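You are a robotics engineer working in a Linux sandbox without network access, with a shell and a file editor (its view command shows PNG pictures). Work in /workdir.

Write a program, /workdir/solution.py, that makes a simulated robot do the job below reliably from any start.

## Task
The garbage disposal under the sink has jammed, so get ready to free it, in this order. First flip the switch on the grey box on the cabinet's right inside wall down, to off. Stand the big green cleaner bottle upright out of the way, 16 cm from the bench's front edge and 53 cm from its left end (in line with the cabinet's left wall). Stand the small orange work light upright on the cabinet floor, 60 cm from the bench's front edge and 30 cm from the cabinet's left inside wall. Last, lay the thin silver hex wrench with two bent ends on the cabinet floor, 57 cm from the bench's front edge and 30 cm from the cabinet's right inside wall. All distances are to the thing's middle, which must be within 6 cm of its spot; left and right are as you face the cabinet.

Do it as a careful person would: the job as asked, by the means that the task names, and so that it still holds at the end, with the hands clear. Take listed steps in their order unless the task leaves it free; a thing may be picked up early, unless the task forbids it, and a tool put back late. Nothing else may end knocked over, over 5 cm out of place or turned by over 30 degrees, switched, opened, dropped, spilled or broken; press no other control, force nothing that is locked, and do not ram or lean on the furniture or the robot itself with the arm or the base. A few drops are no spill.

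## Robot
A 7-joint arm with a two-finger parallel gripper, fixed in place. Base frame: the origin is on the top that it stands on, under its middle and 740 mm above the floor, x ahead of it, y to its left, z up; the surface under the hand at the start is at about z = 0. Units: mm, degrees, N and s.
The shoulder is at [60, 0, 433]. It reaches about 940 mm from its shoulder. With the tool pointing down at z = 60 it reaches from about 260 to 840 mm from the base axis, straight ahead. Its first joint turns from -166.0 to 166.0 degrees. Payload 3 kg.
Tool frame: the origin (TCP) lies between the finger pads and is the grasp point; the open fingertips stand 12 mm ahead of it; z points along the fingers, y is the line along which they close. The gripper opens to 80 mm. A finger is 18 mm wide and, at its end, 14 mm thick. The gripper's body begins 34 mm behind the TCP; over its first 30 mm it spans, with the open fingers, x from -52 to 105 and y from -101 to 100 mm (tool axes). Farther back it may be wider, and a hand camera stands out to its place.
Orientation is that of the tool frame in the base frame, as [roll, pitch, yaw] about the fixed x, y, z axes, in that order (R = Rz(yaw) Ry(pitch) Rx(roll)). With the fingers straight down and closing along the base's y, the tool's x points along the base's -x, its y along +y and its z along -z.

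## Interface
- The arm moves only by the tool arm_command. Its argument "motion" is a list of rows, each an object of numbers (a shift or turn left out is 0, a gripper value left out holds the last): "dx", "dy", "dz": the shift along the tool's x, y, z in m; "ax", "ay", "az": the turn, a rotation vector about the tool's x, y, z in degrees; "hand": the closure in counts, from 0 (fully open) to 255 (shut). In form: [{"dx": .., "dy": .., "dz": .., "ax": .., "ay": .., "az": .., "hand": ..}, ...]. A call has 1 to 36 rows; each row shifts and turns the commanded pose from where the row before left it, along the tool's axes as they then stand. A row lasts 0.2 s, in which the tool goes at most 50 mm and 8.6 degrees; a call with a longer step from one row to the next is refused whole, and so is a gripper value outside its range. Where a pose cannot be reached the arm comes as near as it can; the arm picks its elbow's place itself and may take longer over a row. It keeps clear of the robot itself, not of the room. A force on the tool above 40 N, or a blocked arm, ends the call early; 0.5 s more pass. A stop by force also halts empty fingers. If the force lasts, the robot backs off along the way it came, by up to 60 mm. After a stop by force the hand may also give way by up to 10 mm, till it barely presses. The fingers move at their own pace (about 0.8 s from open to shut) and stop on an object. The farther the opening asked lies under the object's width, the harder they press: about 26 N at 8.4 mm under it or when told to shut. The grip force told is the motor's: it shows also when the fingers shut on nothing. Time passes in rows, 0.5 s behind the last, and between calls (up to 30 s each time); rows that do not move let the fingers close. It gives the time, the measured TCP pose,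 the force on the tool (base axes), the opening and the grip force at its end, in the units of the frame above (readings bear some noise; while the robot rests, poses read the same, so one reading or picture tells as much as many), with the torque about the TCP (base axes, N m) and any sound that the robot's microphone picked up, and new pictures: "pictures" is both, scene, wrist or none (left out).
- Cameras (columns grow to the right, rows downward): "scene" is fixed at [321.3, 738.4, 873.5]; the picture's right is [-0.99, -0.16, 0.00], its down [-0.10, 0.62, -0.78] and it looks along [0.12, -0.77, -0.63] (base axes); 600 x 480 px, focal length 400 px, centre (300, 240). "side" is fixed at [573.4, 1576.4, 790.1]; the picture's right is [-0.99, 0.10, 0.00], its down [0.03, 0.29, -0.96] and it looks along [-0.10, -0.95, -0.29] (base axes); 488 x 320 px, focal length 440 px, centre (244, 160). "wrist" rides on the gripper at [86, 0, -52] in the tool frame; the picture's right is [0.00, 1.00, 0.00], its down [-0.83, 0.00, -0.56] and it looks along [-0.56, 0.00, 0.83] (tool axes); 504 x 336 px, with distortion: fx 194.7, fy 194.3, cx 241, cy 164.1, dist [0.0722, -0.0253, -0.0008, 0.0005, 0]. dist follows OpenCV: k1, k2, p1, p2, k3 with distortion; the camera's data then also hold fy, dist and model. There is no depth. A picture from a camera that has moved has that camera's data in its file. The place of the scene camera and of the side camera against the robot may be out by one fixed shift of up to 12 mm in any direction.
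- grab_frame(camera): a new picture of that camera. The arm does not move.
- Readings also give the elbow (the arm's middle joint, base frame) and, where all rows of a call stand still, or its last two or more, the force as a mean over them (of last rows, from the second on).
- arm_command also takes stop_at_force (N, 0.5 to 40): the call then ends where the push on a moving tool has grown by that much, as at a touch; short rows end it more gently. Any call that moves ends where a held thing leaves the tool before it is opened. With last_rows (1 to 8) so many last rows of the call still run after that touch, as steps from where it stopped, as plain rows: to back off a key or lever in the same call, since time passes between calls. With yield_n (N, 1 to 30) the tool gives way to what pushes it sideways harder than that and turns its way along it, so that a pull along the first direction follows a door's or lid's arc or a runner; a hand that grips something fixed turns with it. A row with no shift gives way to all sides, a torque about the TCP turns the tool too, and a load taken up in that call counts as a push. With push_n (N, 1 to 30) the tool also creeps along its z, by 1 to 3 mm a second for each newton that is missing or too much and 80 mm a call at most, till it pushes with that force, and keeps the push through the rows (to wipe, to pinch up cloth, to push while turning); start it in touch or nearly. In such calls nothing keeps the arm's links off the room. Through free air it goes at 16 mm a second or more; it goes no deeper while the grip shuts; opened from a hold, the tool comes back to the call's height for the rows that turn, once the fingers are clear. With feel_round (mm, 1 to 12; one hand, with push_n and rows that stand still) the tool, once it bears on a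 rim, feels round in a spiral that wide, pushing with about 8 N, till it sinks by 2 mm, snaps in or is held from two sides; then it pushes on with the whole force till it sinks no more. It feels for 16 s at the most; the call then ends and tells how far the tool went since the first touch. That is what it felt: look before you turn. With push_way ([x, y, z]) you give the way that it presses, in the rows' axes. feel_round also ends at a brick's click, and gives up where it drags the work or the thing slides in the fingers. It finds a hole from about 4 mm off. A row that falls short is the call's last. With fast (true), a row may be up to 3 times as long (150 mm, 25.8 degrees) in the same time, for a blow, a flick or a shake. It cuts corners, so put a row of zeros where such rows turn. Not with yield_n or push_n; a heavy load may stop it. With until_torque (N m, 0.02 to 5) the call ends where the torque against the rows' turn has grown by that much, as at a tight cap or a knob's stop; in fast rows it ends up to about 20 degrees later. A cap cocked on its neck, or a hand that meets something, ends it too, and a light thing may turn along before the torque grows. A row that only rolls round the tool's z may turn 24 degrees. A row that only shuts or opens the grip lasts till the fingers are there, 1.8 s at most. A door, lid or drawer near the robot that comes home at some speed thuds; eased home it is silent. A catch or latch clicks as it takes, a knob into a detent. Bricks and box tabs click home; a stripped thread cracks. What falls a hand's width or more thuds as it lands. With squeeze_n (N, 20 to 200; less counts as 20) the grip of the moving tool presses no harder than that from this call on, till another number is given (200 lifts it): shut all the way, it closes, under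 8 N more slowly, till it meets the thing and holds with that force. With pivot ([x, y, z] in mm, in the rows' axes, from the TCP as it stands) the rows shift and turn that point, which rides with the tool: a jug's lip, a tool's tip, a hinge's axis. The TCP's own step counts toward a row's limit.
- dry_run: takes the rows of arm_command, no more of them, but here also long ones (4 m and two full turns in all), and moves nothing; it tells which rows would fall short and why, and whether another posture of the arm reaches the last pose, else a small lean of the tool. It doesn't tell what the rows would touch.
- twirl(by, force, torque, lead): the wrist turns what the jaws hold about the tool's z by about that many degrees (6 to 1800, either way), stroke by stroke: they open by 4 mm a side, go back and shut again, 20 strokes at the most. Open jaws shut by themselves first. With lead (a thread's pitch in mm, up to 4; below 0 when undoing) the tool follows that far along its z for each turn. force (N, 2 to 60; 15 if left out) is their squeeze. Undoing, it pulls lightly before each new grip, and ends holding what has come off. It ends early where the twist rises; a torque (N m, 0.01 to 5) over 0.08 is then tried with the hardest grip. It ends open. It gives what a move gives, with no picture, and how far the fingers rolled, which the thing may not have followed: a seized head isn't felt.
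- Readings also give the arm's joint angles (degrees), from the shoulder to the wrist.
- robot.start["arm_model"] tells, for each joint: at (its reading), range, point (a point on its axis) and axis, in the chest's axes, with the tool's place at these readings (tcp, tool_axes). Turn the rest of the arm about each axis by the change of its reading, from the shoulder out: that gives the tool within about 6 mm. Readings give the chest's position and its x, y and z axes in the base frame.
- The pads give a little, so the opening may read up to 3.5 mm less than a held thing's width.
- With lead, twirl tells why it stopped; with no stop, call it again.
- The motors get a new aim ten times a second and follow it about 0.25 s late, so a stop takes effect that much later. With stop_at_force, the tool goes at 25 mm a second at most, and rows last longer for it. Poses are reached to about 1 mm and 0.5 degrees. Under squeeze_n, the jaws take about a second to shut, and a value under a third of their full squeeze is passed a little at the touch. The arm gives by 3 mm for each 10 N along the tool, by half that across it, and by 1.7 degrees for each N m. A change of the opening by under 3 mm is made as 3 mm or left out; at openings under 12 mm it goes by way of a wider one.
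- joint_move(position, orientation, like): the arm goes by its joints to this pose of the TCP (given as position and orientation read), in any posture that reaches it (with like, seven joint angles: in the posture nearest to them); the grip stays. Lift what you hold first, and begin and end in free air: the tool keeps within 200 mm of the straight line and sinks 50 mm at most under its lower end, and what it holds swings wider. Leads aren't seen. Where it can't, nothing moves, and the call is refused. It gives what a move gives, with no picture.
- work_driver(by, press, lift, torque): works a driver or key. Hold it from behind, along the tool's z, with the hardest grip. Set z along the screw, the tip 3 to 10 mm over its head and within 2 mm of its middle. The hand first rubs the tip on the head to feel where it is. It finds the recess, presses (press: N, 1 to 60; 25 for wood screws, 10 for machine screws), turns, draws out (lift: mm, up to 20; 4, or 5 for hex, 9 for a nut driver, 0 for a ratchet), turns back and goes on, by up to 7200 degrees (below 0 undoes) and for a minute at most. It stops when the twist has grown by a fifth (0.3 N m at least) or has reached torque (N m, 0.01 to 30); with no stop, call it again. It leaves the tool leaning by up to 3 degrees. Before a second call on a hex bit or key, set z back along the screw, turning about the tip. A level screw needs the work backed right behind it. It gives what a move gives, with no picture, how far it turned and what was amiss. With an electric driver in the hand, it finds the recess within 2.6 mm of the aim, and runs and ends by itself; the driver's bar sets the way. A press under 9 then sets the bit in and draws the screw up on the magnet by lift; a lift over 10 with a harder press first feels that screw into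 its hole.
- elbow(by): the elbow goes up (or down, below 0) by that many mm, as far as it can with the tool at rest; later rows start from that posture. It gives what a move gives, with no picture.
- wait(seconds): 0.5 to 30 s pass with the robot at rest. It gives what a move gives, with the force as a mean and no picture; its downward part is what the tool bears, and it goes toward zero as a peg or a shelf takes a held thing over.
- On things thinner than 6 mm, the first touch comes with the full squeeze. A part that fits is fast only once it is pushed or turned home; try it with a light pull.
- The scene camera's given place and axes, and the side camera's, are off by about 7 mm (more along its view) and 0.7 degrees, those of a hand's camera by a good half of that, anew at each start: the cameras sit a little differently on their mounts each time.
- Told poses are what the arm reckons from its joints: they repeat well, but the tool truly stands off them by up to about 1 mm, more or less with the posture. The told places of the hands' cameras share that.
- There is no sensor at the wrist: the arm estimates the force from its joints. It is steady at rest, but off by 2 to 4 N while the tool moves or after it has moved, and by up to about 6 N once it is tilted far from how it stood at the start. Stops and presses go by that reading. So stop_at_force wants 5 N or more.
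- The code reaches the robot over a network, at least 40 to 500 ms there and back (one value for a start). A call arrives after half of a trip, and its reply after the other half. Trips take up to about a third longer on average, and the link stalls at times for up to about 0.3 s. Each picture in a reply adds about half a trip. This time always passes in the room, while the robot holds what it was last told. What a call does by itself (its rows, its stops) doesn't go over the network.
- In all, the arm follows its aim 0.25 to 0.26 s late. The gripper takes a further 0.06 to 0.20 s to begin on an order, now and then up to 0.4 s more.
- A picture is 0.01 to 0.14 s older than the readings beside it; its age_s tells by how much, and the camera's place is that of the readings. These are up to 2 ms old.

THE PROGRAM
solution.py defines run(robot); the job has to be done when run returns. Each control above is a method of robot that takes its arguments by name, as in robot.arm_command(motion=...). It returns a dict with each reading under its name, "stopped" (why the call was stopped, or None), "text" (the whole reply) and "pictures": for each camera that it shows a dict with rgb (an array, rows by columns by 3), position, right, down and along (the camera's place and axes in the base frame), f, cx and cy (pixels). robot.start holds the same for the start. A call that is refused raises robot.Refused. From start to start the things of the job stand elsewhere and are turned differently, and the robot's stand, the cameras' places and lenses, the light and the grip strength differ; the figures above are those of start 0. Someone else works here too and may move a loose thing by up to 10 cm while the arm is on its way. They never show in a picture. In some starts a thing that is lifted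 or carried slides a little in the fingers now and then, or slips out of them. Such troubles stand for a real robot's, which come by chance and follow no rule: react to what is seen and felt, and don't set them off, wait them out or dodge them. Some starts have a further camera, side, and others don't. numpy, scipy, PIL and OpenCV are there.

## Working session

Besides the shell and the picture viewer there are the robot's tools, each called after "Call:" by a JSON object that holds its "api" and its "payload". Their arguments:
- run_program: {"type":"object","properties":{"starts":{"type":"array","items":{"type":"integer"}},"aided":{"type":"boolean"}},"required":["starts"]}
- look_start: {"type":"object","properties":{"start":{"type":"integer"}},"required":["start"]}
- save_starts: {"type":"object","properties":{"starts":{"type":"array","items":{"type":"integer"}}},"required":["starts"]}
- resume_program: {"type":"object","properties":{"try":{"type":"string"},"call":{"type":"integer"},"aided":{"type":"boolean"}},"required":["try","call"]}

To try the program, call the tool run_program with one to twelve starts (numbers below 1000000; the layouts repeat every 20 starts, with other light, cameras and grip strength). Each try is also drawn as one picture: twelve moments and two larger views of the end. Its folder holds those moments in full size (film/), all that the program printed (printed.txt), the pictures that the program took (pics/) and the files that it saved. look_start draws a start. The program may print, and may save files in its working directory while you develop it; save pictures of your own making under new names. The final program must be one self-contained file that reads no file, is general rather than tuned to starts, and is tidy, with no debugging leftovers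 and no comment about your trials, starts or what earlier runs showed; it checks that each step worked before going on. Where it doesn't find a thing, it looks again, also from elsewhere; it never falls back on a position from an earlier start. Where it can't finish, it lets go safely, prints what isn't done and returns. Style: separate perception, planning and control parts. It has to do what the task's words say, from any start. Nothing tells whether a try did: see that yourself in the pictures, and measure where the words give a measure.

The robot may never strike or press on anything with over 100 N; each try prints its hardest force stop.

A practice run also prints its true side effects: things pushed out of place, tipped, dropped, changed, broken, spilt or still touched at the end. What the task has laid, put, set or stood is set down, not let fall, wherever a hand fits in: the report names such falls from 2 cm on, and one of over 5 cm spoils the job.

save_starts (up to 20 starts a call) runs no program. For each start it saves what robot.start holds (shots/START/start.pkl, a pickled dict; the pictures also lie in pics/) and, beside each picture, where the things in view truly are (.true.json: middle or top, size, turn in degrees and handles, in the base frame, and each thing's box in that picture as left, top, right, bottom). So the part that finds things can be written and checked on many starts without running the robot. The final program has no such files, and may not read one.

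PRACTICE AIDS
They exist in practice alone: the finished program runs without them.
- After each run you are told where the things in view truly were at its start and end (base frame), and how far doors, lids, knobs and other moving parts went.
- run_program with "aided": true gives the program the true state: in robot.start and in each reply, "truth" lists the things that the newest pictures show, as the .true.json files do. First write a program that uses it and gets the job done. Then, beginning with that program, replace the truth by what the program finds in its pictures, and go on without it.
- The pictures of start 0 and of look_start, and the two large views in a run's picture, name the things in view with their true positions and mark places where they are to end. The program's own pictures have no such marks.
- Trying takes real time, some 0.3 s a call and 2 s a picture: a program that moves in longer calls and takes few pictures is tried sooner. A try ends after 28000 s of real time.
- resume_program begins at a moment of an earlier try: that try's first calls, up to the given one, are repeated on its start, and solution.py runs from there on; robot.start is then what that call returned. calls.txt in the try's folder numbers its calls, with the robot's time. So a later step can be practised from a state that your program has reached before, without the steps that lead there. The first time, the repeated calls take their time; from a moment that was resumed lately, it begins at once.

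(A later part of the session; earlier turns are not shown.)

```bash
cd /workdir; cat src/30_kin.py src/40_plan.py
```

```text
# =============================================================================
# Planning: kinematics, clearance and paths
# =============================================================================

def link_frames(joints):
    """Frames of the seven links and the tool, in the base frame, for a batch of postures."""
    angles = np.radians(np.atleast_2d(joints) * JOINT_SIGN + JOINT_OFFSET)
    cos, sin = np.cos(angles), np.sin(angles)
    frames = np.empty((len(angles), 8, 4, 4))
    current = make_pose(ARM_FOOT)
    for i, (a, d, alpha) in enumerate(ARM_DH):
        ca, sa = np.cos(np.radians(alpha)), np.sin(np.radians(alpha))
        step = np.tile([[0, 0, 0, a], [0, 0, -sa, -sa * d], [0, 0, ca, ca * d], [0, 0, 0, 1]],
                       (len(angles), 1, 1))
        step[:, :3, 0] = np.stack([cos[:, i], sin[:, i] * ca, sin[:, i] * sa], axis=1)
        step[:, :3, 1] = np.stack([-sin[:, i], cos[:, i] * ca, cos[:, i] * sa], axis=1)
        frames[:, i] = current = current @ step
    frames[:, 7] = current @ make_pose((0, 0, TOOL_LENGTH), turn_z(135))
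    return frames


LEVER = 300.0                   # mm of shift that weigh as much as a radian of turn


def jacobians(frames):
    """How the tool moves with each joint: one row for each joint."""
    axes = frames[:, :7, :3, 2] * JOINT_SIGN[:, None]
    arms = (frames[:, 7:, :3, 3] - frames[:, :7, :3, 3]) / LEVER
    return np.concatenate([np.cross(axes, arms), axes], axis=2)


def swivel_directions(joints):
    """Unit joint motions that swing the elbow and leave the tool where it is."""
    return np.linalg.svd(jacobians(link_frames(joints)))[0][:, :, -1]


def solve_postures(targets, seeds, iterations, bounded=True):
    """Least-norm inverse kinematics, as the arm does it. Gives the postures and which arrived."""
    joints = np.array(seeds, float, ndmin=2)
    for i in range(iterations + 1):
        frames = link_frames(joints)
        tool = frames[:, 7]
        twist = Rotation.from_matrix(targets[..., :3, :3] @ tool[:, :3, :3].transpose(0, 2, 1))
        error = np.hstack([(targets[..., :3, 3] - tool[:, :3, 3]) / LEVER, twist.as_rotvec()])
        arrived = np.abs(error).max(axis=1) < 2e-3
        if i == iterations or arrived.all():
            return joints, arrived
        jacobian = jacobians(frames)
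        gram = jacobian.transpose(0, 2, 1) @ jacobian + 2e-4 * np.eye(6)
        step = np.degrees(jacobian @ np.linalg.solve(gram, error[..., None]))[..., 0]
        joints += step * np.minimum(1, 25 / (np.abs(step).max(axis=1, keepdims=True) + 1e-9))
        if bounded:
            joints = np.clip(joints, JOINT_LOW, JOINT_HIGH)


def robot_spheres(joints, opening):
    """Centres (base frame), radii and link numbers of the covering spheres."""
    frames = link_frames(joints)
    fingers = [(0, side * (opening / 2 + y), z, r) for y, z, r in FINGER_SPHERES for side in (-1, 1)]
    centres, radii, links = [], [], []
    for link, spheres in {**LINK_SPHERES, FINGERS: fingers}.items():
        spheres, frame = np.array(spheres, float), frames[:, min(link, HAND)]
        centres.append(spheres[:, :3] @ frame[:, :3, :3].transpose(0, 2, 1) + frame[:, None, :3, 3])
        radii += list(spheres[:, 3])
        links += [link] * len(spheres)
    return np.concatenate(centres, axis=1), np.array(radii), np.array(links)


class Space:
    """What the robot has to keep clear of, for a given place of the cabinet."""

    def __init__(self, cabinet):
        self.cabinet = cabinet                  # pose of the cabinet frame in the base frame
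        self.places = {}                        # thing: where it was last seen or put

    @property
    def shoulder(self):
        return transform(np.linalg.inv(self.cabinet), ARM_FOOT)[:2]

    def obstacles(self, ignore):
        """Boxes and upright cylinders in the cabinet frame: furniture, the stand's pole, things."""
        boxes = [*CARCASS, *KEEP_OUT] + ([] if ignore == "switch" else [SWITCH_BOX])
        pole = transform(np.linalg.inv(self.cabinet), (*STAND_POLE[:2], 0))
        cylinders = [DISPOSAL, (*pole[:2], *STAND_POLE[2:])]
        for thing, place in self.places.items():
            if thing != ignore:
                cylinders += [(place.u, place.v, *part) for part in thing.body]
        return boxes, cylinders

    def room_for(self, thing, points, lift):
        """Level gap round a thing that is carried over these points, `lift` above the bench."""
        boxes, cylinders = self.obstacles(thing)
        widest = max(part[0] for part in thing.body)
        room = box_distance(transform(self.cabinet, points) + (0, 0, STAND_PLATE[:, 2].mean()),
                            [STAND_PLATE]) - widest
        for radius, bottom, top in thing.body:
            low, high = lift + bottom - 10, lift + top + 10
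            walls = [((*a[:2], -1e4), (*b[:2], 1e4)) for a, b in boxes if a[2] < high and b[2] > low]
            posts = [(*c[:3], -1e4, 1e4) for c in cylinders if c[3] < high and c[4] > low]
            room = np.minimum.reduce([room, box_distance(points, walls) - radius,
                                      cylinder_distance(points, posts) - radius])
        return room

    def gaps(self, joints, opening, touching=None):
        """Gap of each covering sphere. While `touching` a thing, the fingers may go down to the bench."""
        centres, radii, links = robot_spheres(joints, opening)
        local = transform(np.linalg.inv(self.cabinet), centres).astype(np.float32)
        boxes, cylinders = self.obstacles(touching)
        gap = np.minimum(box_distance(local, boxes), cylinder_distance(local, cylinders))
        raised = links < (FINGERS if touching else FINGERS + 1)
        gap[:, raised] = np.minimum(gap[:, raised], local[:, raised, 2] - CLUTTER_HEIGHT)
        outer = links >= 4
        gap[:, outer] = np.minimum.reduce([gap[:, outer],
                                           box_distance(centres[:, outer], [STAND_PLATE]),
                                           cylinder_distance(centres[:, outer], [ARM_COLUMN])])
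        gap -= radii + np.where(links < HAND, 10, 0)            # the links' places are less sure
        wrist = (links >= 5) | ((links == 4) & (np.cumsum(links == 4) > 4))
        return np.column_stack([gap, self._own_gap(centres, radii, wrist, links <= 1) - 10,
                                self._own_gap(centres, radii, links == HAND, links == 4) + 10])

    def hand_gap(self, pose, touching):
        """Gap round the hand's body at a pose in the cabinet frame, whatever the arm does."""
        spheres = np.array(LINK_SPHERES[HAND] + [(0, 0, -TOOL_LENGTH, 55), (0, 0, -140, 48)], float)
        centres = transform(pose, spheres[:, :3])
        boxes, cylinders = self.obstacles(touching)
        return (np.minimum(box_distance(centres, boxes), cylinder_distance(centres, cylinders))
                - spheres[:, 3]).min()

    def clearance(self, joints, opening, touching=None):
        return self.gaps(joints, opening, touching).min(axis=1)

    @staticmethod
    def _own_gap(centres, radii, first, second):
        apart = np.linalg.norm(centres[:, first, None] - centres[:, None, second], axis=-1)
        return (apart - radii[first, None] - radii[second]).min(axis=(1, 2))


class Trouble(Exception):
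    """A step could not be done as planned."""


# A stop on a route: the TCP stands `back` mm short of the point, along the fingers. On the way to a
# `loose` stop the hand may turn about the vertical and the elbow may swing.
Stop = namedtuple("Stop", "phase point back loose", defaults=(0.0, False))
Step = namedtuple("Step", "phase pose joints swivel")


class Planner:
    """Chooses how the arm follows a route, and joint paths from one posture to another."""

    SWEEP = np.radians([650, 650, 500, 550, 250, 250, 110])     # rough mm moved for each degree
    BEAM = 150

    def __init__(self, space):
        self.space = space
        self.random = np.random.default_rng(0)

    def postures(self, pose, near, count=40):
        """Different postures that put the tool at this pose."""
        seeds = self.random.uniform(JOINT_LOW + 15, JOINT_HIGH - 15, (5 * count, 7))
        seeds[:, 0] *= 0.7
        seeds[0] = near
        found, arrived = solve_postures(self.space.cabinet @ pose, seeds, 30)
        kept = []
        for joints in found[arrived]:
            if len(kept) < count and all(np.abs(joints - other).max() > 10 for other in kept):
                kept.append(joints)
        return kept

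    def begin(self, turns, route, joints, opening, touching=None):
        """Best steps along a route, with any of the (rotation, penalty) `turns` and any posture."""
        starts, rotations, costs = [], [], []
        for rotation, penalty in turns:
            pose = backed_off(make_pose(route[0].point, rotation), route[0].back)
            for posture in self.postures(pose, joints):
                if self.space.clearance(posture, opening)[0] > 6:
                    starts.append(posture)
                    rotations.append(rotation)
                    costs.append(penalty + np.linalg.norm((posture - joints) * self.SWEEP) / 60)
        return self._search(starts, rotations, costs, route, opening, touching) if starts else None

    def proceed(self, pose, route, joints, opening, touching=None):
        """Best steps along a route from the present pose and posture."""
        steps = self._search([joints], [pose[:3, :3]], [0.0], [Stop("here", pose[:3, 3]), *route],
                             opening, touching)
        return steps and steps[1:]

    def _search(self, joints, rotations, costs, route, opening, touching):
        """Beam search over the hand's heading and the elbow's swing; None if all ways fail."""
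        joints, rotations, costs = np.array(joints), np.array(rotations), np.array(costs, float)
        least = min(2.0, self.space.clearance(joints, opening, touching).max() - 3)
        layers = []
        for phase, point, back, loose in self._stations(route):
            moves = list(itertools.product((0, -6, 6), (0, -12, 12))) if loose else [(0, 0)]
            turn, swivel = np.repeat(moves, len(joints), axis=0).T
            parent = np.tile(np.arange(len(joints)), len(moves))
            seeds = joints[parent] + swivel[:, None] * swivel_directions(joints)[parent]
            poses = np.tile(np.eye(4), (len(parent), 1, 1))
            poses[:, :3, :3] = np.concatenate([turn_z(angle) @ rotations for angle, _ in moves])
            poses[:, :3, 3] = point - back * poses[:, :3, 2]
            moved, arrived = solve_postures(self.space.cabinet @ poses, seeds, 4, bounded=False)
            spare = np.minimum(moved - JOINT_LOW, JOINT_HIGH - moved).min(axis=1)
            jump = np.abs(moved - seeds).max(axis=1)
            gap = self.space.clearance(moved, opening, touching)
            total = (costs[parent] + 0.1 * np.abs(turn) + 0.6 * np.abs(swivel)
                     + np.maximum(35 - gap, 0) ** 2 / 20 + 2 * np.maximum(6 - spare, 0)
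                     + np.maximum(jump - 8, 0))
            kept = np.flatnonzero(arrived & (spare > -3) & (jump < 18) & (gap > least))
            if not len(kept):
                return None
            kept = kept[np.argsort(total[kept])]
            distinct = np.unique(np.round(moved[kept] / 12), axis=0, return_index=True)[1]
            kept = kept[np.sort(distinct)][:self.BEAM]
            joints, rotations, costs = moved[kept], poses[kept, :3, :3], total[kept]
            layers.append((parent[kept], poses[kept], joints, swivel[kept] != 0, phase))
        steps, best = [], 0
        for parent, poses, joints, swivel, phase in reversed(layers):
            steps.append(Step(phase, poses[best], joints[best], swivel[best]))
            best = parent[best]
        return steps[::-1]

    @staticmethod
    def _stations(route, spacing=25.0):
        """Evenly spaced stops along a route."""
        yield route[0]._replace(point=np.array(route[0].point, float))
        for a, b in zip(route[:-1], route[1:]):
            start, end = np.array([*a.point, a.back]), np.array([*b.point, b.back])
            count = max(1, int(np.ceil(np.linalg.norm(end - start) / spacing)))
            for row in np.linspace(start, end, count + 1)[1:]:
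                yield b._replace(point=row[:3], back=row[3])

    def way_for(self, thing, start, lift, least=14.0):
        """Points (u, v) that take a lifted thing to its spot with room round it; None if no way."""
        us, vs = np.arange(40, 900, 10.0), np.arange(-520, 700, 10.0)
        points = np.stack(np.meshgrid(us, vs, [0.0], indexing="ij"), axis=-1).reshape(-1, 3)
        room = self.space.room_for(thing, points, lift)
        toll = 1 + (np.maximum(55 - room, 0) / 20) ** 2 + 50 * np.maximum(least - room, 0)
        number = np.arange(len(points)).reshape(len(us), len(vs))
        links = []
        for du, dv in ((0, 1), (1, 0), (1, 1), (1, -1), (1, 2), (2, 1), (1, -2), (2, -1)):
            a = number[:len(us) - du, max(-dv, 0):len(vs) - max(dv, 0)].ravel()
            b = a + du * len(vs) + dv
            links.append((a, b, np.hypot(du, dv) * (toll[a] + toll[b])))
        a, b, weight = map(np.concatenate, zip(*links))
        first, last = (np.linalg.norm(points[:, :2] - end, axis=1).argmin()
                       for end in (start, thing.spot))
        onward = dijkstra(coo_matrix((weight, (a, b)), shape=(len(points),) * 2), directed=False,
                          indices=last, return_predecessors=True)[1]
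        chain = [first]
        while chain[-1] != last:
            chain.append(onward[chain[-1]])
        if room[chain].min() < min(least, room[first], room[last]) - 3:
            return None
        corners = cv2.approxPolyDP(points[chain, None, :2].astype(np.float32), 5.0, False)
        return [*corners[1:-1, 0], thing.spot]

    def joint_path(self, start, goal, opening):
        """Postures to go through, as far from everything as can be managed; None if no way."""
        ends = np.array([start, goal])
        end_gaps = self.space.gaps(ends, opening)
        for margin, tries in ((40, 250), (25, 400), (14, 600)):
            def free_part(a, b):
                count = int(np.linalg.norm((b - a) * self.SWEEP) / 20) + 1
                line = a + (b - a) * np.arange(1, count + 1)[:, None] / count
                from_ends = np.linalg.norm((line[:, None] - ends) * self.SWEEP, axis=2)
                needed = np.minimum(margin, (end_gaps - 2 + 0.08 * from_ends[..., None]).min(axis=1))
                blocked = np.flatnonzero((self.space.gaps(line, opening) < needed).any(axis=1))
                return (line, True) if not len(blocked) else (line[:blocked[0]], False)

            path = self._connect(start, goal, free_part, tries)
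            if path is not None:
                return self._shorten(path, free_part)
        return None

    def _connect(self, start, goal, free_part, tries):
        """Grows a random tree from either end until the two meet."""
        if free_part(start, goal)[1]:
            return [start, goal]
        trees = [([start], [None]), ([goal], [None])]

        def grow(tree, target, reach):
            nodes, parents = tree
            distances = np.linalg.norm((np.array(nodes) - target) * self.SWEEP, axis=1)
            parent = int(distances.argmin())
            share = min(1.0, reach / max(distances[parent], 1e-6))
            line, whole = free_part(nodes[parent], nodes[parent] + share * (target - nodes[parent]))
            stops = line[::-1][::6][::-1] if whole else line[:-1][::-1][::6][::-1]
            for node in stops:
                nodes.append(node)
                parents.append(parent)
                parent = len(nodes) - 1
            return len(stops) > 0, whole and share == 1.0

        def branch(tree):
            nodes, parents = tree
            chain, index = [], len(nodes) - 1
            while index is not None:
                chain.append(nodes[index])
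                index = parents[index]
            return chain

        for attempt in range(tries):
            first, second = trees[attempt % 2], trees[1 - attempt % 2]
            middle = start + self.random.uniform() * (goal - start)
            target = np.clip(middle + self.random.normal(size=7) * self.random.uniform(15, 70),
                             JOINT_LOW, JOINT_HIGH)
            if grow(first, target, 400)[0] and grow(second, first[0][-1], np.inf)[1]:
                return branch(trees[0])[::-1] + branch(trees[1])[1:]
        return None

    def _shorten(self, path, free_part):
        for _ in range(3):
            short, index = [path[0]], 0
            while index < len(path) - 1:
                index = next((far for far in range(len(path) - 1, index + 1, -1)
                              if free_part(path[index], path[far])[1]), index + 1)
                short.append(path[index])
            path = [a + t * (b - a) for a, b in zip(short[:-1], short[1:])
                    for t in (0, 1 / 3, 2 / 3)] + [short[-1]]
            path = path[::-1]
        return short
```

```bash
cd /workdir; cat src/45_routes.py src/50_ctrl.py; ls dev; cat dev/logw.py dev/pp.py
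```

```text
# Places for the TCP, and headings of the hand, from which the hand camera overlooks the work.
CABINET_VIEW = ((330, 0, 500), 0)
BENCH_VIEW = ((250, 280, 480), 90)
VIEWPOINTS = (CABINET_VIEW, BENCH_VIEW, ((330, 230, 420), 10), ((370, -170, 420), -30),
              ((300, 120, 400), 50))
SWITCH_TURN = tool_rotation(-65, 15, 90)
LIFTS = (40.0, 105.0)           # over the clutter; over the work light, if there is no way round it


def switch_route(pivot, depth):
    """The shut fingertips come in over the lever and press it down to `depth` above its pivot."""
    offsets = (("hover", (-55, 59, 35)), ("near", (-35, 24, 35)), ("near", (-16, -11, 35)),
               ("press", (-16, -11, depth)))
    return [Stop(phase, pivot + offset, FINGERTIP) for phase, offset in offsets]


def grip_point(thing, place, along):
    """Where the TCP takes a thing, `along` its length from its middle."""
    return transform(planar_pose(*place), (along, 0, thing.grip_height))


def grip_turns(space, thing, place):
    """Rotations of the hand that can take a thing, each with a penalty.

    The tall bottle is taken by its cap from the side, the low things from above.
    """
    if thing is not BOTTLE:
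        return [(tool_rotation(place.yaw + turn), 20 * (turn % 180 > 0))
                for turn in range(0, 360, 90 if thing is LIGHT else 180)]
    point = grip_point(thing, place, 0)
    outward = heading_of(point[:2] - space.shoulder)
    turns = [tool_rotation(heading, 2, 180) for heading in np.arange(outward - 90, outward + 91, 3)]
    gaps = np.array([min(space.hand_gap(backed_off(make_pose(point, turn), back), thing) for back in (0, 50, 100))
                     for turn in turns])
    roomy = np.flatnonzero(gaps > min(30, gaps.max() - 6))
    return [(turns[index], 0) for index in roomy[::len(roomy) // 10 + 1]]


def fetch_route(planner, thing, place, along, lift):
    """From in front of a thing to its spot and away again; None if something bars the way."""
    point, up = grip_point(thing, place, along), np.array([0, 0, 1.0])
    way = planner.way_for(thing, point[:2], lift)
    if way is None:
        return None
    spot = np.array([*thing.spot, thing.grip_height])
    return [Stop("hover", point, 100), Stop("near", point, 50), Stop("grip", point),
            Stop("carry", point + lift * up),
            *(Stop("carry", (u, v, thing.grip_height + lift), loose=True) for u, v in way),
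            Stop("lower", spot - 2 * up),
            Stop("leave", spot, 45), Stop("leave", spot + (60 if thing is BOTTLE else 10) * up, 80)]


def phase_of(steps, phase):
    return [step for step in steps if step.phase == phase]
# =============================================================================
# Control
# =============================================================================

class Arm:
    """Moves the robot. Poses are given in the cabinet frame."""

    def __init__(self, robot, space):
        self.robot, self.space = robot, space
        self.reading = robot.start
        self.aim = self._measured()             # the commanded pose, base frame

    def _measured(self):
        turn = Rotation.from_euler("xyz", self.reading["orientation"], degrees=True)
        return make_pose(self.reading["position"], turn.as_matrix())

    def _note(self, reading, aim):
        self.reading = reading
        distance, angle = pose_gap(aim, self._measured())
        on_aim = not reading["stopped"] and distance < 10 and angle < 4
        self.aim = aim if on_aim else self._measured()
        return on_aim

    @property
    def pose(self):
        return np.linalg.inv(self.space.cabinet) @ self.aim

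    @property
    def joints(self):
        return np.array(self.reading["joint angles"], float)

    @property
    def opening(self):
        return self.reading["gripper_width"]

    def follow(self, waypoints, step=30.0, **options):
        """Goes through the waypoints in straight lines. Tells whether it got to the last."""
        poses = poses_along([self.aim] + [self.space.cabinet @ pose for pose in waypoints],
                            step=step, turn=step / 5)
        for first in range(0, len(poses), 36):
            part, rows = poses[first:first + 36], []
            for before, after in zip([self.aim] + part, part):
                change = np.linalg.inv(before) @ after
                twist = Rotation.from_matrix(change[:3, :3]).as_rotvec(degrees=True)
                rows.append(dict(zip(("dx", "dy", "dz", "ax", "ay", "az"),
                                     map(float, [*change[:3, 3] / 1000, *twist]))))
            if not self._note(self.robot.arm_command(motion=rows, **options), part[-1]):
                return False
        return True

    def hop(self, joints):
        """Goes to a nearby posture. Tells whether it arrived."""
        frames = link_frames(joints)[0]
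        aim = frames[HAND]
        angles = Rotation.from_matrix(aim[:3, :3]).as_euler("xyz", degrees=True)
        try:
            reading = self.robot.joint_move(position=aim[:3, 3].tolist(), orientation=angles.tolist(),
                                            like=joints.tolist())
        except self.robot.Refused:
            return False
        return (self._note(reading, aim)
                and np.abs(link_frames(self.joints)[0] - frames)[:, :3, 3].max() < 30)

    def swing(self, path):
        """Goes through the postures of a joint path in short hops. Tells whether it arrived."""
        for before, after in zip(path[:-1], path[1:]):
            hops = int(np.abs((after - before) / [25, 25, 30, 25, 50, 40, 70]).max()) + 1
            if not all(map(self.hop, np.linspace(before, after, hops + 1)[1:])):
                return False
        return True

    def perform(self, steps, step=15.0, **options):
        """Takes planned steps. Tells whether it got to the last."""
        for swivel, group in itertools.groupby(steps, key=lambda planned: planned.swivel):
            group = list(group)
            if swivel:
                done = all(self.hop(planned.joints) for planned in group)
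            else:
                done = self.follow([planned.pose for planned in group], step, **options)
            if not done:
                return False
        return True

    def set_opening(self, width):
        counts = int(round(255 * (1 - np.clip(width / 80, 0, 1))))
        self._note(self.robot.arm_command(motion=[{"hand": counts}]), self.aim)

    def picture(self, camera):
        return self.robot.grab_frame(camera=camera)["pictures"][camera]


__pycache__
aided.py
data.py
diag.py
ex.py
fake.py
fix.pkl
kin.py
lib.py
logw.py
mk_aided.sh
o1.txt
o2.txt
o3.txt
p1.py
p10.py
p11.py
p12.py
p13.py
p14.py
p15.py
p16.py
p17.py
p2.py
p3.py
p4.py
p5.py
p6.py
p7.py
p8.py
p9.py
pp.py
rough.pkl
sheet.py
t1.py
t10.py
t2.py
t3.py
t4.py
t5.py
t6.py
t7.py
t8.py
t9.py
import time,builtins
_LOG=open('log.txt','w')
def print(*a,loud=False,**k):
    builtins.print(*a,file=_LOG,flush=True)
    if loud: builtins.print(*a)
class Log:
    def __init__(s,robot,C=None): s.r=robot; s.start=robot.start; s.Refused=robot.Refused; s.n=0; s.last=robot.start; s.C=C; s.hook=None
    def __getattr__(s,name):
        f=getattr(s.r,name)
        def g(**k):
            s.n+=1
            try: r=f(**k)
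            except s.Refused as x: print(s.n,name,'REFUSED',x); raise
            s.last=r
            if 'position' in r and name!='grab_frame':
                extra=[l for l in r['text'].split('\n') if l.split(':')[0] not in('clock','position','orientation','ft_force','ft_torque','gripper_width','grasp_force','joint angles','elbow','chest position','chest axes',"joints allow a turn about the tool's z of",'pictures','mean force')]
                if name!='joint_move' or extra or np.abs(np.array(k['like'])-r['joint angles']).max()>4 or (r['grasp_force']>3 and r['gripper_width']>1):
                    C=s.C() if callable(s.C) else s.C
                    print(s.n,name[:5],'t',r['clock'],transform(np.linalg.inv(C),r['position']).round(1).tolist(),'q',np.round(r['joint angles']).astype(int).tolist(),'F',r['ft_force'],'w',r['gripper_width'],r['grasp_force'],extra or '',np.round(k['like']) if 'like' in k else '')
            if s.hook: s.hook(r)
            return r
        return g
import numpy as np,time,sys
from lib import *
exec(''.join(open(f).read() for f in sorted(glob.glob('/workdir/src/[1-4]*.py'))))
np.set_printoptions(suppress=True,linewidth=200,precision=2)
def draw(im,view,pose,edges,k,col=(0,255,0)):
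    px=(view.pixels(transform(pose,edges))+.5)*k-.5
    for a,b in px:
        if np.isfinite(a).all() and np.isfinite(b).all(): cv2.line(im,tuple((a*8).round().astype(int)),tuple((b*8).round().astype(int)),col,1,cv2.LINE_AA,3)
def show(view,k,g=0.7): return gam(cv2.resize(view.rgb[...,::-1].astype(np.uint8),None,fx=k,fy=k,interpolation=cv2.INTER_CUBIC),g)
def wrists(d): return sorted(glob.glob(f'/workdir/runs/{d}/pics/*_wrist.png'))
def cerr(C,est,at=(500,0,0)):
    D=np.linalg.inv(C)@est; return np.array([*(transform(D,at)-at)[:2],heading_of(D[:3,0])])
STARTS=list(range(20))+list(range(40,80))
DEBUG=[0]
```

```bash
cd /workdir; cat dev/aided.py; cat dev/mk_aided.sh; cat dev/lib.py; cat dev/t10.py; cat dev/data.py; cat dev/fake.py | head -60
```

```text
from lib import frame_of
NAMES={'green cleaner bottle':BOTTLE,'work light':LIGHT,'offset hex wrench':WRENCH}
def run(robot):
    robot=Log(robot)
    th={t['name']:t for t in robot.start['truth']}
    C=frame_of(th); robot.C=C; Ci=np.linalg.inv(C); yaw0=heading_of(C[:3,0])
    sp=Space(C); pl=Planner(sp); arm=Arm(robot,sp); seen={}
    def note(r):
        for t in r.get('truth',[]):
            if 'centre' in t and 'button' not in t['name'] and 'cap' not in t['name'] and ' end' not in t['name']:
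                v=(transform(Ci,t['centre']).round(),round(wrapped(t.get('yaw',0)-yaw0)),t.get('tilt'),t.get('now'))
                if t['name'] in seen and (np.abs(seen[t['name']][0]-v[0]).max()>2):
                    print('     ',robot.n,t['name'],*v,'rel',(v[0]-arm.pose[:3,3]).round())
                seen[t['name']]=v
                if t['name'] in NAMES: sp.places[NAMES[t['name']]]=Place(v[0][0],v[0][1],v[1])
    import pickle; rec=[]
    def look(c='wrist',tag=''):
        p=arm.picture(c); note(robot.last)
        if c=='wrist': rec.append(dict(tag=tag,seen=dict(seen),now=[t['name'] for t in robot.last['truth']],opening=arm.opening,joints=arm.joints,pos=p['position'] if p else None)); pickle.dump(rec,open('rec.pkl','wb'))
    note(robot.start); print(seen)
    def go(steps,opening):
        for _ in range(3):
            t=time.time(); path=pl.joint_path(arm.joints,steps[0].joints,opening)
            print('path',None if path is None else len(path),round(time.time()-t,1))
            if path is not None and arm.swing(path): return
        raise Trouble('no way')
    def view(p,*a):
        st=pl.begin([(tool_rotation(*a),0)],[Stop(p)],arm.joints,80); go(st,80); look(tag='view')
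    view((330,0,500),0,90); view((250,280,480),90,90)
    arm.set_opening(0)
    R=tool_rotation(-65,15,90)
    route=[Stop(p,12) for p in((545,-330,335),(565,-365,335),(584,-400,335),(584,-400,305))]
    st=pl.begin([(R,0)],route,arm.joints,0,'switch'); go(st,0); look(tag='sw0')
    tip=lambda p: backed_off(make_pose(p,R),12)
    arm.follow([tip(route[1].point)]); look(tag='sw1'); arm.follow([tip(route[2].point)],step=10); print(seen['disposal switch'])
    for z in(312,):
        arm.follow([tip((584,-400,z))],step=4,stop_at_force=12); print(z,seen['disposal switch'])
        if seen['disposal switch'][3]<-20: break
    arm.follow([tip(route[2].point),tip(route[1].point)],step=15); look(tag='sw2'); arm.follow([tip(route[0].point)]); look(tag='sw3')
    for th in(BOTTLE,LIGHT,WRENCH):
      for attempt in range(5):
        arm.set_opening(th.opening); look('scene')
        p=sp.places[th]; g=np.array([p.u,p.v,th.grip_height]); up=np.array([0,0,1.])
        if np.hypot(p.u-th.spot[0],p.v-th.spot[1])<40: break
        if th==BOTTLE: turns=[(tool_rotation(h,2,180),0) for h in(30,33)]
        else: turns=[(tool_rotation(p.yaw+k),20*(k%180>0)) for k in range(0,360,90 if th==LIGHT else 180)]
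        def carry(lift,start):
            way=pl.way_for(th,start,lift)
            if way is None: return None
            s=np.array([*th.spot,th.grip_height])
            return [Stop((*w,th.grip_height+lift),0,True) for w in way]+[Stop(s+10*up),Stop(s-2*up),Stop(s,45),Stop(s+(60 if th==BOTTLE else 10)*up,70)]
        st=None
        for lift in(40,105):
            out=[Stop(g+28*up),Stop(g+(-50,-25,40)),Stop(g+(-110,-25,lift))] if th==BOTTLE and p.u>650 else [Stop(g+lift*up)]
            t=time.time(); c=carry(lift,out[-1].point[:2])
            if c is not None:
                route=[Stop(g,100),Stop(g,50),Stop(g)]+out+c
                st=pl.begin(turns,route,arm.joints,th.opening,th)
            print(th.name,'lift',lift,c and [np.round(x.point[:2]).tolist() for x in c[:-4]],st and (len(st),sum(x.swivel for x in st),sp.clearance([x.joints for x in st],th.opening,th).min().round()),round(time.time()-t,1))
            if st: break
        if not st: raise Trouble('no plan')
        go(st,th.opening); look(tag='hover '+th.name)
        moved=lambda: np.hypot(sp.places[th].u-p.u,sp.places[th].v-p.v)>4
        if moved(): print('MOVED at 100',th.name,robot.n,loud=True); continue
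        arm.perform([x for x in st if x.stop==1]); look(tag='near '+th.name)
        if moved(): print('MOVED at 50',th.name,robot.n,loud=True); arm.follow([st[0].pose]); continue
        arm.perform([x for x in st if x.stop==2]); arm.set_opening(0); look(tag='grip '+th.name)
        n=len(route); rest=[x for x in st if 2<x.stop<n-3]; lost=False
        for k in range(0,len(rest),5):
            arm.perform(rest[k:k+5]); look()
            if not th.widths[0]<=arm.opening<=th.widths[1]: print('LOST',th.name,robot.n,loud=True); lost=True; break
        if lost:
            arm.set_opening(80); look(); arm.follow([backed_off(arm.pose,70)]); look(); continue
        arm.perform([x for x in st if x.stop==n-3],step=5,stop_at_force=8); arm.set_opening(th.opening)
        arm.perform([x for x in st if x.stop>n-3]); look(tag='after '+th.name)
    view((330,0,500),0,90); view((250,280,480),90,90); print(seen)
cd /workdir; (echo "import sys; sys.path.insert(0,'/workdir/dev')"; cat src/10_model.py src/30_kin.py src/40_plan.py src/50_ctrl.py dev/logw.py dev/aided.py) > solution.py
import pickle, json, numpy as np, cv2, glob, os
def load(i): return pickle.load(open(f'/workdir/shots/{i}/start.pkl','rb'))
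def truth(i):
    th={}
    for f in glob.glob(f'/workdir/shots/{i}/pics/*.true.json'):
        for t in json.load(open(f))['things']: th[t['name']]=t
    return th
def frame_of(th):
    t=th['sink cabinet floor']; a=np.radians(t['yaw']+90)
    R=np.array([[np.cos(a),-np.sin(a),0],[np.sin(a),np.cos(a),0],[0,0,1]])
    o=np.array(t['top'])-R@np.array([600,-100,0.])
    T=np.eye(4); T[:3,:3]=R; T[:3,3]=o
    return T
def frame(i): return frame_of(truth(i%20))
def tf(T,P): return np.asarray(P,float)@T[:3,:3].T+T[:3,3]
def project(p,P):
    d=np.asarray(P,float)-p['position']
    z=d@np.array(p['along']); z=np.where(z<1,np.nan,z)
    x=d@np.array(p['right'])/z; y=d@np.array(p['down'])/z
    if 'dist' in p:
        k1,k2,p1,p2,k3=p['dist']; r2=x*x+y*y
        r2=np.where(r2>3.2,np.nan,r2)
        g=1+k1*r2+k2*r2*r2+k3*r2**3
        x,y=x*g+2*p1*x*y+p2*(r2+2*x*x), y*g+p1*(r2+2*y*y)+2*p2*x*y
    return np.stack([p['f']*x+p['cx'],p.get('fy',p['f'])*y+p['cy']],-1)
def ray(p,uv):
    uv=np.asarray(uv,float).reshape(-1,1,2)
    K=np.array([[p['f'],0,p['cx']],[0,p.get('fy',p['f']),p['cy']],[0,0,1]])
    n=cv2.undistortPointsIter(uv,K,np.array(p.get('dist',np.zeros(5)),float),None,None,(3,50,1e-9)).reshape(-1,2)
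    d=n[:,:1]*np.array(p['right'])+n[:,1:]*np.array(p['down'])+np.array(p['along'])
    return d/np.linalg.norm(d,axis=1,keepdims=True)
def sample(p,P):
    uv=np.nan_to_num(project(p,P),nan=-100).astype(np.float32)
    return cv2.remap(np.ascontiguousarray(p['rgb'][...,::-1]),uv[...,0],uv[...,1],cv2.INTER_CUBIC)
def loadpic(f):
    p=json.load(open(f.replace('.png','.json')))
    for k in('position','right','down','along'): p[k]=np.array(p[k])
    p['rgb']=cv2.imread(f)[...,::-1].copy(); return p
def plane(p,T,axis,val,ra,rb,step=2,grid=100):
    """axis 0: front plane (cols v desc, rows z desc); 2: floor (cols v desc, rows u desc); 1: side (cols u asc, rows z desc)"""
    a=np.arange(ra[0],ra[1],step*np.sign(ra[1]-ra[0])); b=np.arange(rb[0],rb[1],step*np.sign(rb[1]-rb[0]))
    A,B=np.meshgrid(a,b); V=np.full_like(A,val,dtype=float)
    P=np.stack({0:(V,A,B),2:(B,A,V),1:(A,V,B)}[axis],-1)
    im=sample(p,tf(T,P))
    if grid:
        o=im.copy()
        for k,x in enumerate(a):
            if abs(x-round(x/grid)*grid)<step/2: o[:,k]=(0,255,255); cv2.putText(im,str(int(round(x))),(k+2,10),0,0.35,(0,255,255),1); cv2.putText(o,str(int(round(x))),(k+2,10),0,0.35,(0,255,255),1)
        for k,x in enumerate(b):
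            if abs(x-round(x/grid)*grid)<step/2: o[k]=(0,255,255); cv2.putText(im,str(int(round(x))),(2,k-2),0,0.35,(0,255,255),1); cv2.putText(o,str(int(round(x))),(2,k-2),0,0.35,(0,255,255),1)
        im=cv2.addWeighted(im,.75,o,.25,0)
    return im
def gam(im,g=0.6): return (255*(im/255.)**g).astype(np.uint8)
def big(p,k,g=0.7): return gam(cv2.resize(p['rgb'][...,::-1],None,fx=k,fy=k,interpolation=cv2.INTER_CUBIC),g)
def poly(im,p,P,k,col=(0,255,0)):
    uv=(project(p,P)+0.5)*k-0.5
    for a,b in zip(uv[:-1],uv[1:]):
        if np.isfinite(a).all() and np.isfinite(b).all() and np.abs(a).max()<5000 and np.abs(b).max()<5000: cv2.line(im,tuple(a.round().astype(int)),tuple(b.round().astype(int)),col,1)
def seg(im,p,C,a,b,k,col=(0,255,0)): poly(im,p,tf(C,np.linspace(a,b,30)),k,col)
def box(im,p,C,lo,hi,k,col=(0,255,0)):
    c=np.array([lo,hi],float)
    for ax in range(3):
        o=[a for a in range(3) if a!=ax]
        for i in(0,1):
            for j in(0,1):
                a=np.zeros(3); a[o[0]]=c[i,o[0]]; a[o[1]]=c[j,o[1]]; b=a.copy(); a[ax]=c[0,ax]; b[ax]=c[1,ax]
                seg(im,p,C,a,b,k,col)
def cyl(im,p,C,c,r,z0,z1,k,col=(0,255,255)):
    t=np.linspace(0,2*np.pi,40)
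    for z in(z0,z1): poly(im,p,tf(C,np.stack([c[0]+r*np.cos(t),c[1]+r*np.sin(t),0*t+z],1)),k,col)
def tri(obs):
    """obs: list of (pic, C, uv) -> point in the cabinet frame"""
    A=np.zeros((3,3)); b=np.zeros(3); L=[]
    for p,C,uv in obs:
        Ci=np.linalg.inv(C); o=tf(Ci,p['position']); d=Ci[:3,:3]@ray(p,uv)[0]; M=np.eye(3)-np.outer(d,d); A+=M; b+=M@o; L.append((M,o))
    x=np.linalg.solve(A,b); return x.round(1),[round(float(np.linalg.norm(M@(x-o))),1) for M,o in L]
def grid(ims,n,size=None):
    h=max(i.shape[0] for i in ims); w=max(i.shape[1] for i in ims); out=[]
    for i in ims:
        o=np.zeros((h,w,3),np.uint8); o[:i.shape[0],:i.shape[1]]=i if i.ndim==3 else i[...,None]; out.append(o)
    while len(out)%n: out.append(out[0]*0)
    return np.vstack([np.hstack(out[k:k+n]) for k in range(0,len(out),n)])
from pp import *
rng=np.random.default_rng(int(sys.argv[1])); th=truth(0)
def places(i):
    C=frame(i); t=truth(i); Ci=np.linalg.inv(C); y0=heading_of(C[:3,0]); out={}
    for n,x in(('green cleaner bottle',BOTTLE),('work light',LIGHT),('offset hex wrench',WRENCH)):
        c=transform(Ci,t[n]['centre']); out[x]=Place(c[0],c[1],0 if x is BOTTLE else t[n]['yaw']-y0)
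    return C,out
for i in range(int(sys.argv[1]),20,2):
  for k in range(4):
    C,P=places(i); sp=Space(C); sp.places=P; pl=Planner(sp)
    q=pl.begin([(tool_rotation(0),0)],[Stop('v',(330,0,500))],np.array(load(i)['joint angles']),80)[0].joints
    while k:
        d=rng.uniform(-100,100,2); p=Place(722+d[0],355+d[1],0)
        if 40<np.hypot(*d)<100 and sp.room_for(BOTTLE,np.array([[p.u,p.v,0]]),0)[0]>5 and np.hypot(p.u-730,p.v-273)>80: P[BOTTLE]=p; break
    p=P[BOTTLE]; t=time.time(); turns=grip_turns(sp,BOTTLE,p); st=None
    for lift in LIFTS:
        r=fetch_route(pl,BOTTLE,p,0,lift); st=r and pl.begin(turns,r,q,72,BOTTLE)
        if st: break
    print(i,np.round(p[:2]),[round(heading_of(t[0][:,2])) for t in turns],lift,bool(r),st and (round(heading_of(st[0].pose[:3,2])),len(st),int(sum(x.swivel for x in st)),float(sp.clearance([x.joints for x in st],72,BOTTLE).min().round())),round(time.time()-t,1))
from pp import *
import pickle,os
def runs(prefix='007'):
    for d in sorted(os.listdir('/workdir/runs')):
        if not d.startswith(prefix): continue
        fs=wrists(d); C=frame(int(d.split('start')[1])); rec=pickle.load(open(f'/workdir/runs/{d}/rec.pkl','rb'))
        ps=[loadpic(f) for f in fs[1:]]; M=hand_camera_error(ps[:2],80)
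        yield d,C,[(Sight(View(p,M),r['joints'],r['opening'],0),r) for p,r in zip(ps,rec)]
"""kinematic stand-in for the robot, for checking plans offline"""
import sys,importlib.util,numpy as np
from lib import *
from scipy.spatial.transform import Rotation
def module():
    spec=importlib.util.spec_from_file_location('sol','/workdir/solution.py'); m=importlib.util.module_from_spec(spec); spec.loader.exec_module(m); return m
class Fake:
    class Refused(Exception): pass
    def __init__(s,m,i):
        s.m=m; s.start=load(i); s.truth=list(truth(i).values()); s.q=np.array(s.start['joint angles']); s.w=80.; s.T=m.link_frames(s.q)[0,7]; s.t=0
        C=frame(i); s.truth.append({'name':'disposal switch','centre':[0,0,0],'now':-25}); s.start['truth']=s.truth
    def rd(s):
        T=s.m.link_frames(s.q)[0,7]
        return dict(position=T[:3,3].tolist(),orientation=Rotation.from_matrix(T[:3,:3]).as_euler('xyz',degrees=True).tolist(),stopped=None,text='clock: 0',clock=round(s.t,1),ft_force=[0,0,0],gripper_width=s.w,grasp_force=0,truth=s.truth,**{'joint angles':s.q.tolist()})
    def arm_command(s,motion,**k):
        for r in motion:
            if 'hand' in r: s.w=80*(1-r['hand']/255)
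            s.T=s.T@s.m.make_pose([1000*r.get(a,0) for a in('dx','dy','dz')],Rotation.from_rotvec([r.get(a,0) for a in('ax','ay','az')],degrees=True).as_matrix())
            s.q=s.m.solve_postures(s.T,s.q,6,False)[0][0]; s.t+=.2
        return s.rd()
    def joint_move(s,position,orientation,like): s.q=np.array(like); s.T=s.m.link_frames(s.q)[0,7]; s.t+=1.2; return s.rd()
    def grab_frame(s,camera): return dict(pictures={camera:None},truth=s.truth)
if __name__=='__main__':
    m=module()
    for i in sys.argv[1:]: print('=====',i); m.run(Fake(m,int(i)))
```

```bash
cd /workdir; ls runs | tail -30; d=$(ls -d runs/007_* | head -1); ls $d; cat $d/log.txt | cut -c1-220 | head -120; cat $d/printed.txt
```

```text
002_start9
003_start15
004_start15
005_start0
005_start3
006_start1
006_start10
006_start2
006_start3
006_start6
006_start7
007_start24
007_start25
007_start28
007_start29
007_start31
007_start32
007_start33
007_start34
007_start35
007_start36
calls.txt
film
film.png
log.txt
pics
printed.txt
rec.pkl
solution.py
{'disposal switch': (array([ 587., -389.,  306.]), 0, None, 25.0), 'green cleaner bottle': (array([722., 355., 138.]), 142, 0, None), 'work light': (array([376., 177.,  41.]), 54, 0, None), 'offset hex wrench': (array([3
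path 2 0.0
path 2 0.0
6 arm_c t 7.4 [250.0, 279.9, 479.5] q [51, -34, 24, 141, 14, 71, -23] F [1.4, -0.9, 1.4] w 0.0 17.9  
path 4 0.2
14 arm_c t 19.2 [560.0, -354.8, 337.8] q [-7, -10, -15, 160, -126, 57, -116] F [1.4, 4.1, 0.0] w 0.0 18.1  
16 arm_c t 21.2 [579.2, -390.1, 337.8] q [-9, -5, -17, 154, -130, 53, -115] F [1.2, 4.0, -0.3] w 0.0 17.8  
(array([ 587., -389.,  306.]), 0, None, 25.0)
17 arm_c t 23.1 [578.8, -390.0, 315.1] q [-8, -1, -17, 154, -131, 55, -111] F [2.2, 1.8, -0.7] w 0.0 18.0 ['heard: click'] 
312 (array([ 587., -389.,  306.]), 0, None, 25.0)
18 arm_c t 24.9 [560.1, -354.9, 338.7] q [-7, -10, -15, 160, -126, 57, -116] F [1.8, 3.2, -0.2] w 0.0 18.1  
      19 disposal switch [ 587. -389.  294.] 0 None -25.0 rel [ 27. -35. -44.]
20 arm_c t 26.5 [540.0, -319.8, 338.2] q [-5, -16, -12, 166, -121, 60, -118] F [3.1, 3.7, -0.5] w 0.0 18.0  
22 arm_c t 28.5 [540.0, -320.1, 338.0] q [-5, -16, -12, 166, -121, 60, -118] F [3.0, 3.7, -0.5] w 71.9 0.1  
cleaner bottle lift 40 [[570.0, 310.0], [490.0, 310.0], [230.0, 440.0], [160.0, 440.0]] (42, np.int64(6), np.float64(16.0)) 1.0
path 3 0.0
26 joint t 35.1 [651.3, 94.8, 326.9] q [45, -1, -14, 150, -128, 51, -43] F [-0.7, -0.7, 0.1] w 71.9 0.1  [  64.   -1.  -32.  150. -128.   52.  -43.]
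31 arm_c t 42.0 [678.8, 330.6, 271.8] q [93, 40, -48, 125, -156, 54, 16] F [-0.2, -0.4, -1.4] w 71.9 0.0  
33 arm_c t 44.0 [721.8, 354.6, 269.6] q [88, 46, -46, 115, -156, 49, 18] F [-2.2, -1.8, -2.4] w 71.9 0.0  
34 arm_c t 45.9 [721.6, 354.7, 269.8] q [88, 46, -46, 115, -156, 49, 18] F [-2.1, -1.9, -2.1] w 42.3 24.8  
36 arm_c t 48.8 [672.0, 330.2, 310.1] q [97, 34, -52, 127, -157, 51, 13] F [0.3, -0.7, -7.5] w 42.3 24.8  
      37 green cleaner bottle [672. 330. 178.] 142 0 None rel [   0.    0. -132.]
38 arm_c t 51.5 [590.4, 319.6, 309.4] q [108, 25, -54, 140, -151, 57, 6] F [1.0, -0.6, -8.9] w 42.3 25.0  
39 joint t 52.7 [569.9, 310.2, 309.8] q [108, 20, -53, 144, -150, 60, 3] F [1.2, -1.3, -8.8] w 42.3 24.7  [ 106.   19.  -50.  144. -151.   61.    2.]
      40 green cleaner bottle [571. 310. 178.] 142 0 None rel [   1.    0. -132.]
41 arm_c t 55.1 [509.7, 309.4, 309.5] q [114, 13, -51, 151, -144, 65, -4] F [-0.2, -1.0, -7.9] w 42.3 24.6  
42 joint t 56.5 [490.2, 310.1, 310.2] q [102, 9, -37, 153, -142, 69, -8] F [-1.4, -1.2, -7.6] w 42.3 25.3  [ 105.    9.  -40.  153. -142.   69.   -8.]
43 joint t 57.6 [468.2, 321.1, 310.0] q [103, 8, -34, 153, -138, 70, -10] F [1.3, -1.5, -9.0] w 42.3 24.4  [  99.    8.  -30.  153. -138.   70.  -10.]
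      44 green cleaner bottle [469. 320. 178.] 142 0 None rel [   1.   -1. -132.]
45 arm_c t 61.1 [381.1, 364.0, 309.5] q [106, 6, -29, 156, -150, 70, -7] F [-0.8, -0.6, -8.2] w 42.3 25.0  
46 joint t 62.4 [360.1, 374.8, 309.8] q [93, 6, -13, 155, -146, 71, -9] F [0.2, -0.3, -8.4] w 42.3 24.8  [  96.    6.  -16.  155. -146.   71.   -9.]
      47 green cleaner bottle [360. 375. 178.] 160 0 None rel [  -0.    0. -132.]
48 arm_c t 65.4 [272.8, 418.2, 309.7] q [98, 9, -6, 151, -140, 71, -12] F [0.5, -3.7, -10.1] w 42.3 24.9  
49 joint t 66.5 [251.8, 428.9, 309.8] q [98, 9, -5, 150, -145, 70, -11] F [1.6, -1.6, -10.2] w 42.3 25.2  [  94.    9.   -1.  150. -145.   70.  -12.]
      50 green cleaner bottle [254. 428. 179.] 172 1 None rel [   2.   -1. -131.]
51 joint t 68.3 [230.0, 439.8, 309.8] q [85, 10, 11, 148, -143, 72, -14] F [1.9, -0.6, -8.7] w 42.3 24.4  [  87.   10.    9.  148. -142.   72.  -14.]
52 arm_c t 70.9 [160.1, 440.0, 295.3] q [87, 12, 14, 150, -150, 73, -12] F [1.6, -1.2, -9.2] w 42.3 24.6  
      53 green cleaner bottle [162. 439. 164.] -176 1 None rel [   2.   -1. -131.]
54 arm_c t 72.3 [159.9, 439.9, 280.1] q [87, 15, 14, 149, -150, 75, -11] F [2.1, -1.2, -10.2] w 42.3 24.7  
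      55 green cleaner bottle [162. 439. 149.] -176 1 None rel [   2.   -1. -131.]
56 arm_c t 74.1 [160.4, 440.5, 269.5] q [87, 17, 14, 148, -151, 77, -11] F [2.0, -1.3, -4.1] w 42.3 25.4  
57 arm_c t 76.3 [160.6, 440.3, 269.6] q [87, 17, 14, 148, -151, 77, -11] F [1.6, -0.6, -0.5] w 72.2 0.2  
58 arm_c t 79.1 [138.6, 373.5, 332.6] q [89, -3, 19, 161, -142, 70, -12] F [-0.4, -1.9, -2.8] w 72.2 0.1  
      59 green cleaner bottle [164. 439. 138.] -176 0 None rel [  26.   66. -194.]
60 arm_c t 80.5 [138.7, 373.7, 332.5] q [89, -3, 19, 161, -142, 70, -12] F [-0.4, -1.7, -2.8] w 72.2 0.0  
62 arm_c t 82.1 [138.7, 373.1, 332.3] q [89, -3, 19, 161, -142, 70, -12] F [-0.7, -1.1, -1.8] w 80.0 0.0  
work light lift 40 [[460.0, 140.0], [600.0, 140.0]] (24, np.int64(0), np.float64(20.0)) 1.1
path 3 0.1
64 joint t 85.3 [321.9, 319.3, 339.7] q [90, -7, 1, 160, -112, 69, -19] F [-0.9, 0.0, 1.0] w 80.0 0.1  [  95.   -7.   -4.  160. -112.   70.  -19.]
65 joint t 87.3 [320.6, 201.4, 226.0] q [86, 0, 0, 160, -68, 58, -25] F [0.8, -0.6, -0.4] w 80.0 0.0  [104.   0. -18. 160. -69.  58. -25.]
67 joint t 91.2 [286.8, 170.1, 148.2] q [119, 12, -45, 160, 15, 33, -35] F [1.9, 1.9, 1.8] w 80.0 0.0  [123.  13. -48. 160.  18.  33. -37.]
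68 joint t 93.2 [375.6, 176.8, 164.2] q [130, 18, -61, 161, 57, 18, -40] F [1.1, 1.4, -0.5] w 80.0 0.1  [133.  20. -63. 161.  61.  20. -43.]
70 arm_c t 95.2 [375.8, 176.4, 113.7] q [112, 28, -40, 154, 80, 18, -57] F [0.7, 1.5, 1.9] w 80.0 0.1  
72 arm_c t 97.2 [376.0, 176.7, 64.1] q [107, 39, -33, 148, 95, 20, -69] F [0.1, -0.6, 0.0] w 80.0 0.0  
73 arm_c t 99.0 [376.0, 176.7, 63.9] q [107, 39, -33, 148, 95, 20, -69] F [0.1, -0.4, -0.1] w 29.9 24.6  
75 arm_c t 102.2 [439.3, 149.4, 104.5] q [104, 34, -43, 150, 81, 22, -68] F [1.5, 1.1, -1.3] w 29.9 24.9  
      76 work light [439. 149.  82.] 54 0 None rel [  0.  -0. -22.]
77 arm_c t 105.4 [553.7, 140.2, 104.3] q [91, 43, -47, 138, 72, 32, -71] F [2.2, 0.8, -1.8] w 29.9 25.6  
      78 work light [553. 141.  82.] 54 0 None rel [ -0.   1. -22.]
79 arm_c t 107.8 [599.4, 140.3, 73.8] q [83, 50, -44, 128, 74, 34, -73] F [-0.4, 0.4, 0.2] w 29.9 24.9  
      80 work light [600. 140.  51.] 54 0 None rel [  0.   0. -23.]
81 arm_c t 110.0 [599.4, 140.7, 64.0] q [82, 52, -42, 128, 75, 33, -74] F [0.5, -0.2, -0.7] w 29.9 24.8 ["stopped in row 3: the force on the tool changed by as much as was asked; the commanded pose now lies on the row's 
82 arm_c t 111.6 [599.5, 140.8, 64.0] q [82, 52, -42, 128, 75, 33, -74] F [0.7, 0.1, 1.2] w 79.5 0.1  
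83 arm_c t 114.0 [600.2, 139.4, 143.6] q [90, 41, -53, 134, 64, 36, -68] F [-0.1, 1.5, 1.4] w 79.5 0.1  
      84 work light [600. 141.  41.] 54 0 None rel [   0.    1. -103.]
85 arm_c t 115.3 [600.1, 139.5, 143.7] q [90, 41, -53, 134, 64, 36, -68] F [0.2, 1.4, 1.4] w 79.5 0.0  
87 arm_c t 117.3 [600.1, 139.5, 143.6] q [90, 41, -53, 134, 64, 36, -68] F [-0.1, 1.6, 1.1] w 35.7 0.0  
hex wrench lift 40 [[420.0, 10.0], [570.0, -140.0]] (26, np.int64(0), np.float64(12.0)) 1.1
path 3 0.0
92 arm_c t 124.4 [390.3, 59.5, 63.6] q [107, 43, -41, 157, 114, 29, -143] F [1.6, 2.2, 0.1] w 35.7 0.1  
94 arm_c t 126.4 [390.1, 59.8, 13.2] q [105, 54, -36, 151, 122, 34, -147] F [-1.0, 1.2, 2.0] w 35.7 0.0  
95 arm_c t 127.9 [390.0, 59.8, 13.4] q [105, 54, -36, 151, 122, 34, -147] F [-1.5, 0.5, 2.0] w 6.1 25.2  
97 arm_c t 131.1 [420.2, 9.2, 53.6] q [102, 50, -45, 157, 115, 37, -158] F [0.6, 2.1, -0.8] w 6.1 25.1  
      98 offset hex wrench [420.  10.  44.] -72 0 None rel [  0.   0. -10.]
99 arm_c t 134.7 [504.0, -73.3, 53.5] q [85, 60, -52, 150, 107, 45, -158] F [1.3, 0.4, 0.5] w 6.1 25.1  
      100 offset hex wrench [504. -73.  43.] -84 0 None rel [  1.   0. -10.]
101 arm_c t 137.6 [570.6, -140.0, 38.0] q [70, 69, -54, 139, 103, 51, -162] F [0.8, 1.8, 0.3] w 6.1 25.2  
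      102 offset hex wrench [ 570. -140.   28.] -84 0 None rel [  0.   0. -10.]
103 arm_c t 139.0 [570.8, -140.2, 22.9] q [69, 70, -52, 137, 105, 50, -163] F [0.7, 0.6, -1.8] w 6.1 24.5  
      104 offset hex wrench [ 571. -140.   13.] -84 0 None rel [  1.   0. -10.]
105 arm_c t 141.1 [569.7, -140.8, 13.0] q [68, 72, -51, 136, 106, 50, -164] F [1.4, 0.7, 0.0] w 6.1 24.9 ["stopped in row 3: the force on the tool changed by as much as was asked; the commanded pose now lies on the row's
106 arm_c t 142.5 [569.8, -140.8, 13.0] q [68, 72, -51, 136, 106, 50, -164] F [1.6, 1.1, -0.3] w 36.0 0.1  
107 arm_c t 144.9 [570.4, -139.8, 94.1] q [75, 62, -62, 144, 95, 52, -160] F [-0.2, -1.6, 1.0] w 36.0 0.1  
      108 offset hex wrench [ 570. -141.    3.] -84 0 None rel [  0.  -1. -90.]
109 arm_c t 146.3 [570.4, -139.9, 93.8] q [75, 62, -62, 144, 95, 52, -160] F [-0.3, -1.5, 1.0] w 36.0 0.0  
path 4 0.6
113 joint t 152.0 [321.5, 176.9, 236.7] q [84, 14, -41, 144, 43, 85, -84] F [4.4, 3.4, -0.8] w 36.0 0.0  [ 88.  16. -45. 144.  44.  86. -85.]
path 2 0.0
{'disposal switch': (array([ 587., -389.,  294.]), 0, None, -25.0), 'green cleaner bottle': (array([164., 439., 138.]), -176, 0, None), 'work light': (array([600., 141.,  41.]), 54, 0, None), 'offset hex wrench': (array(
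```

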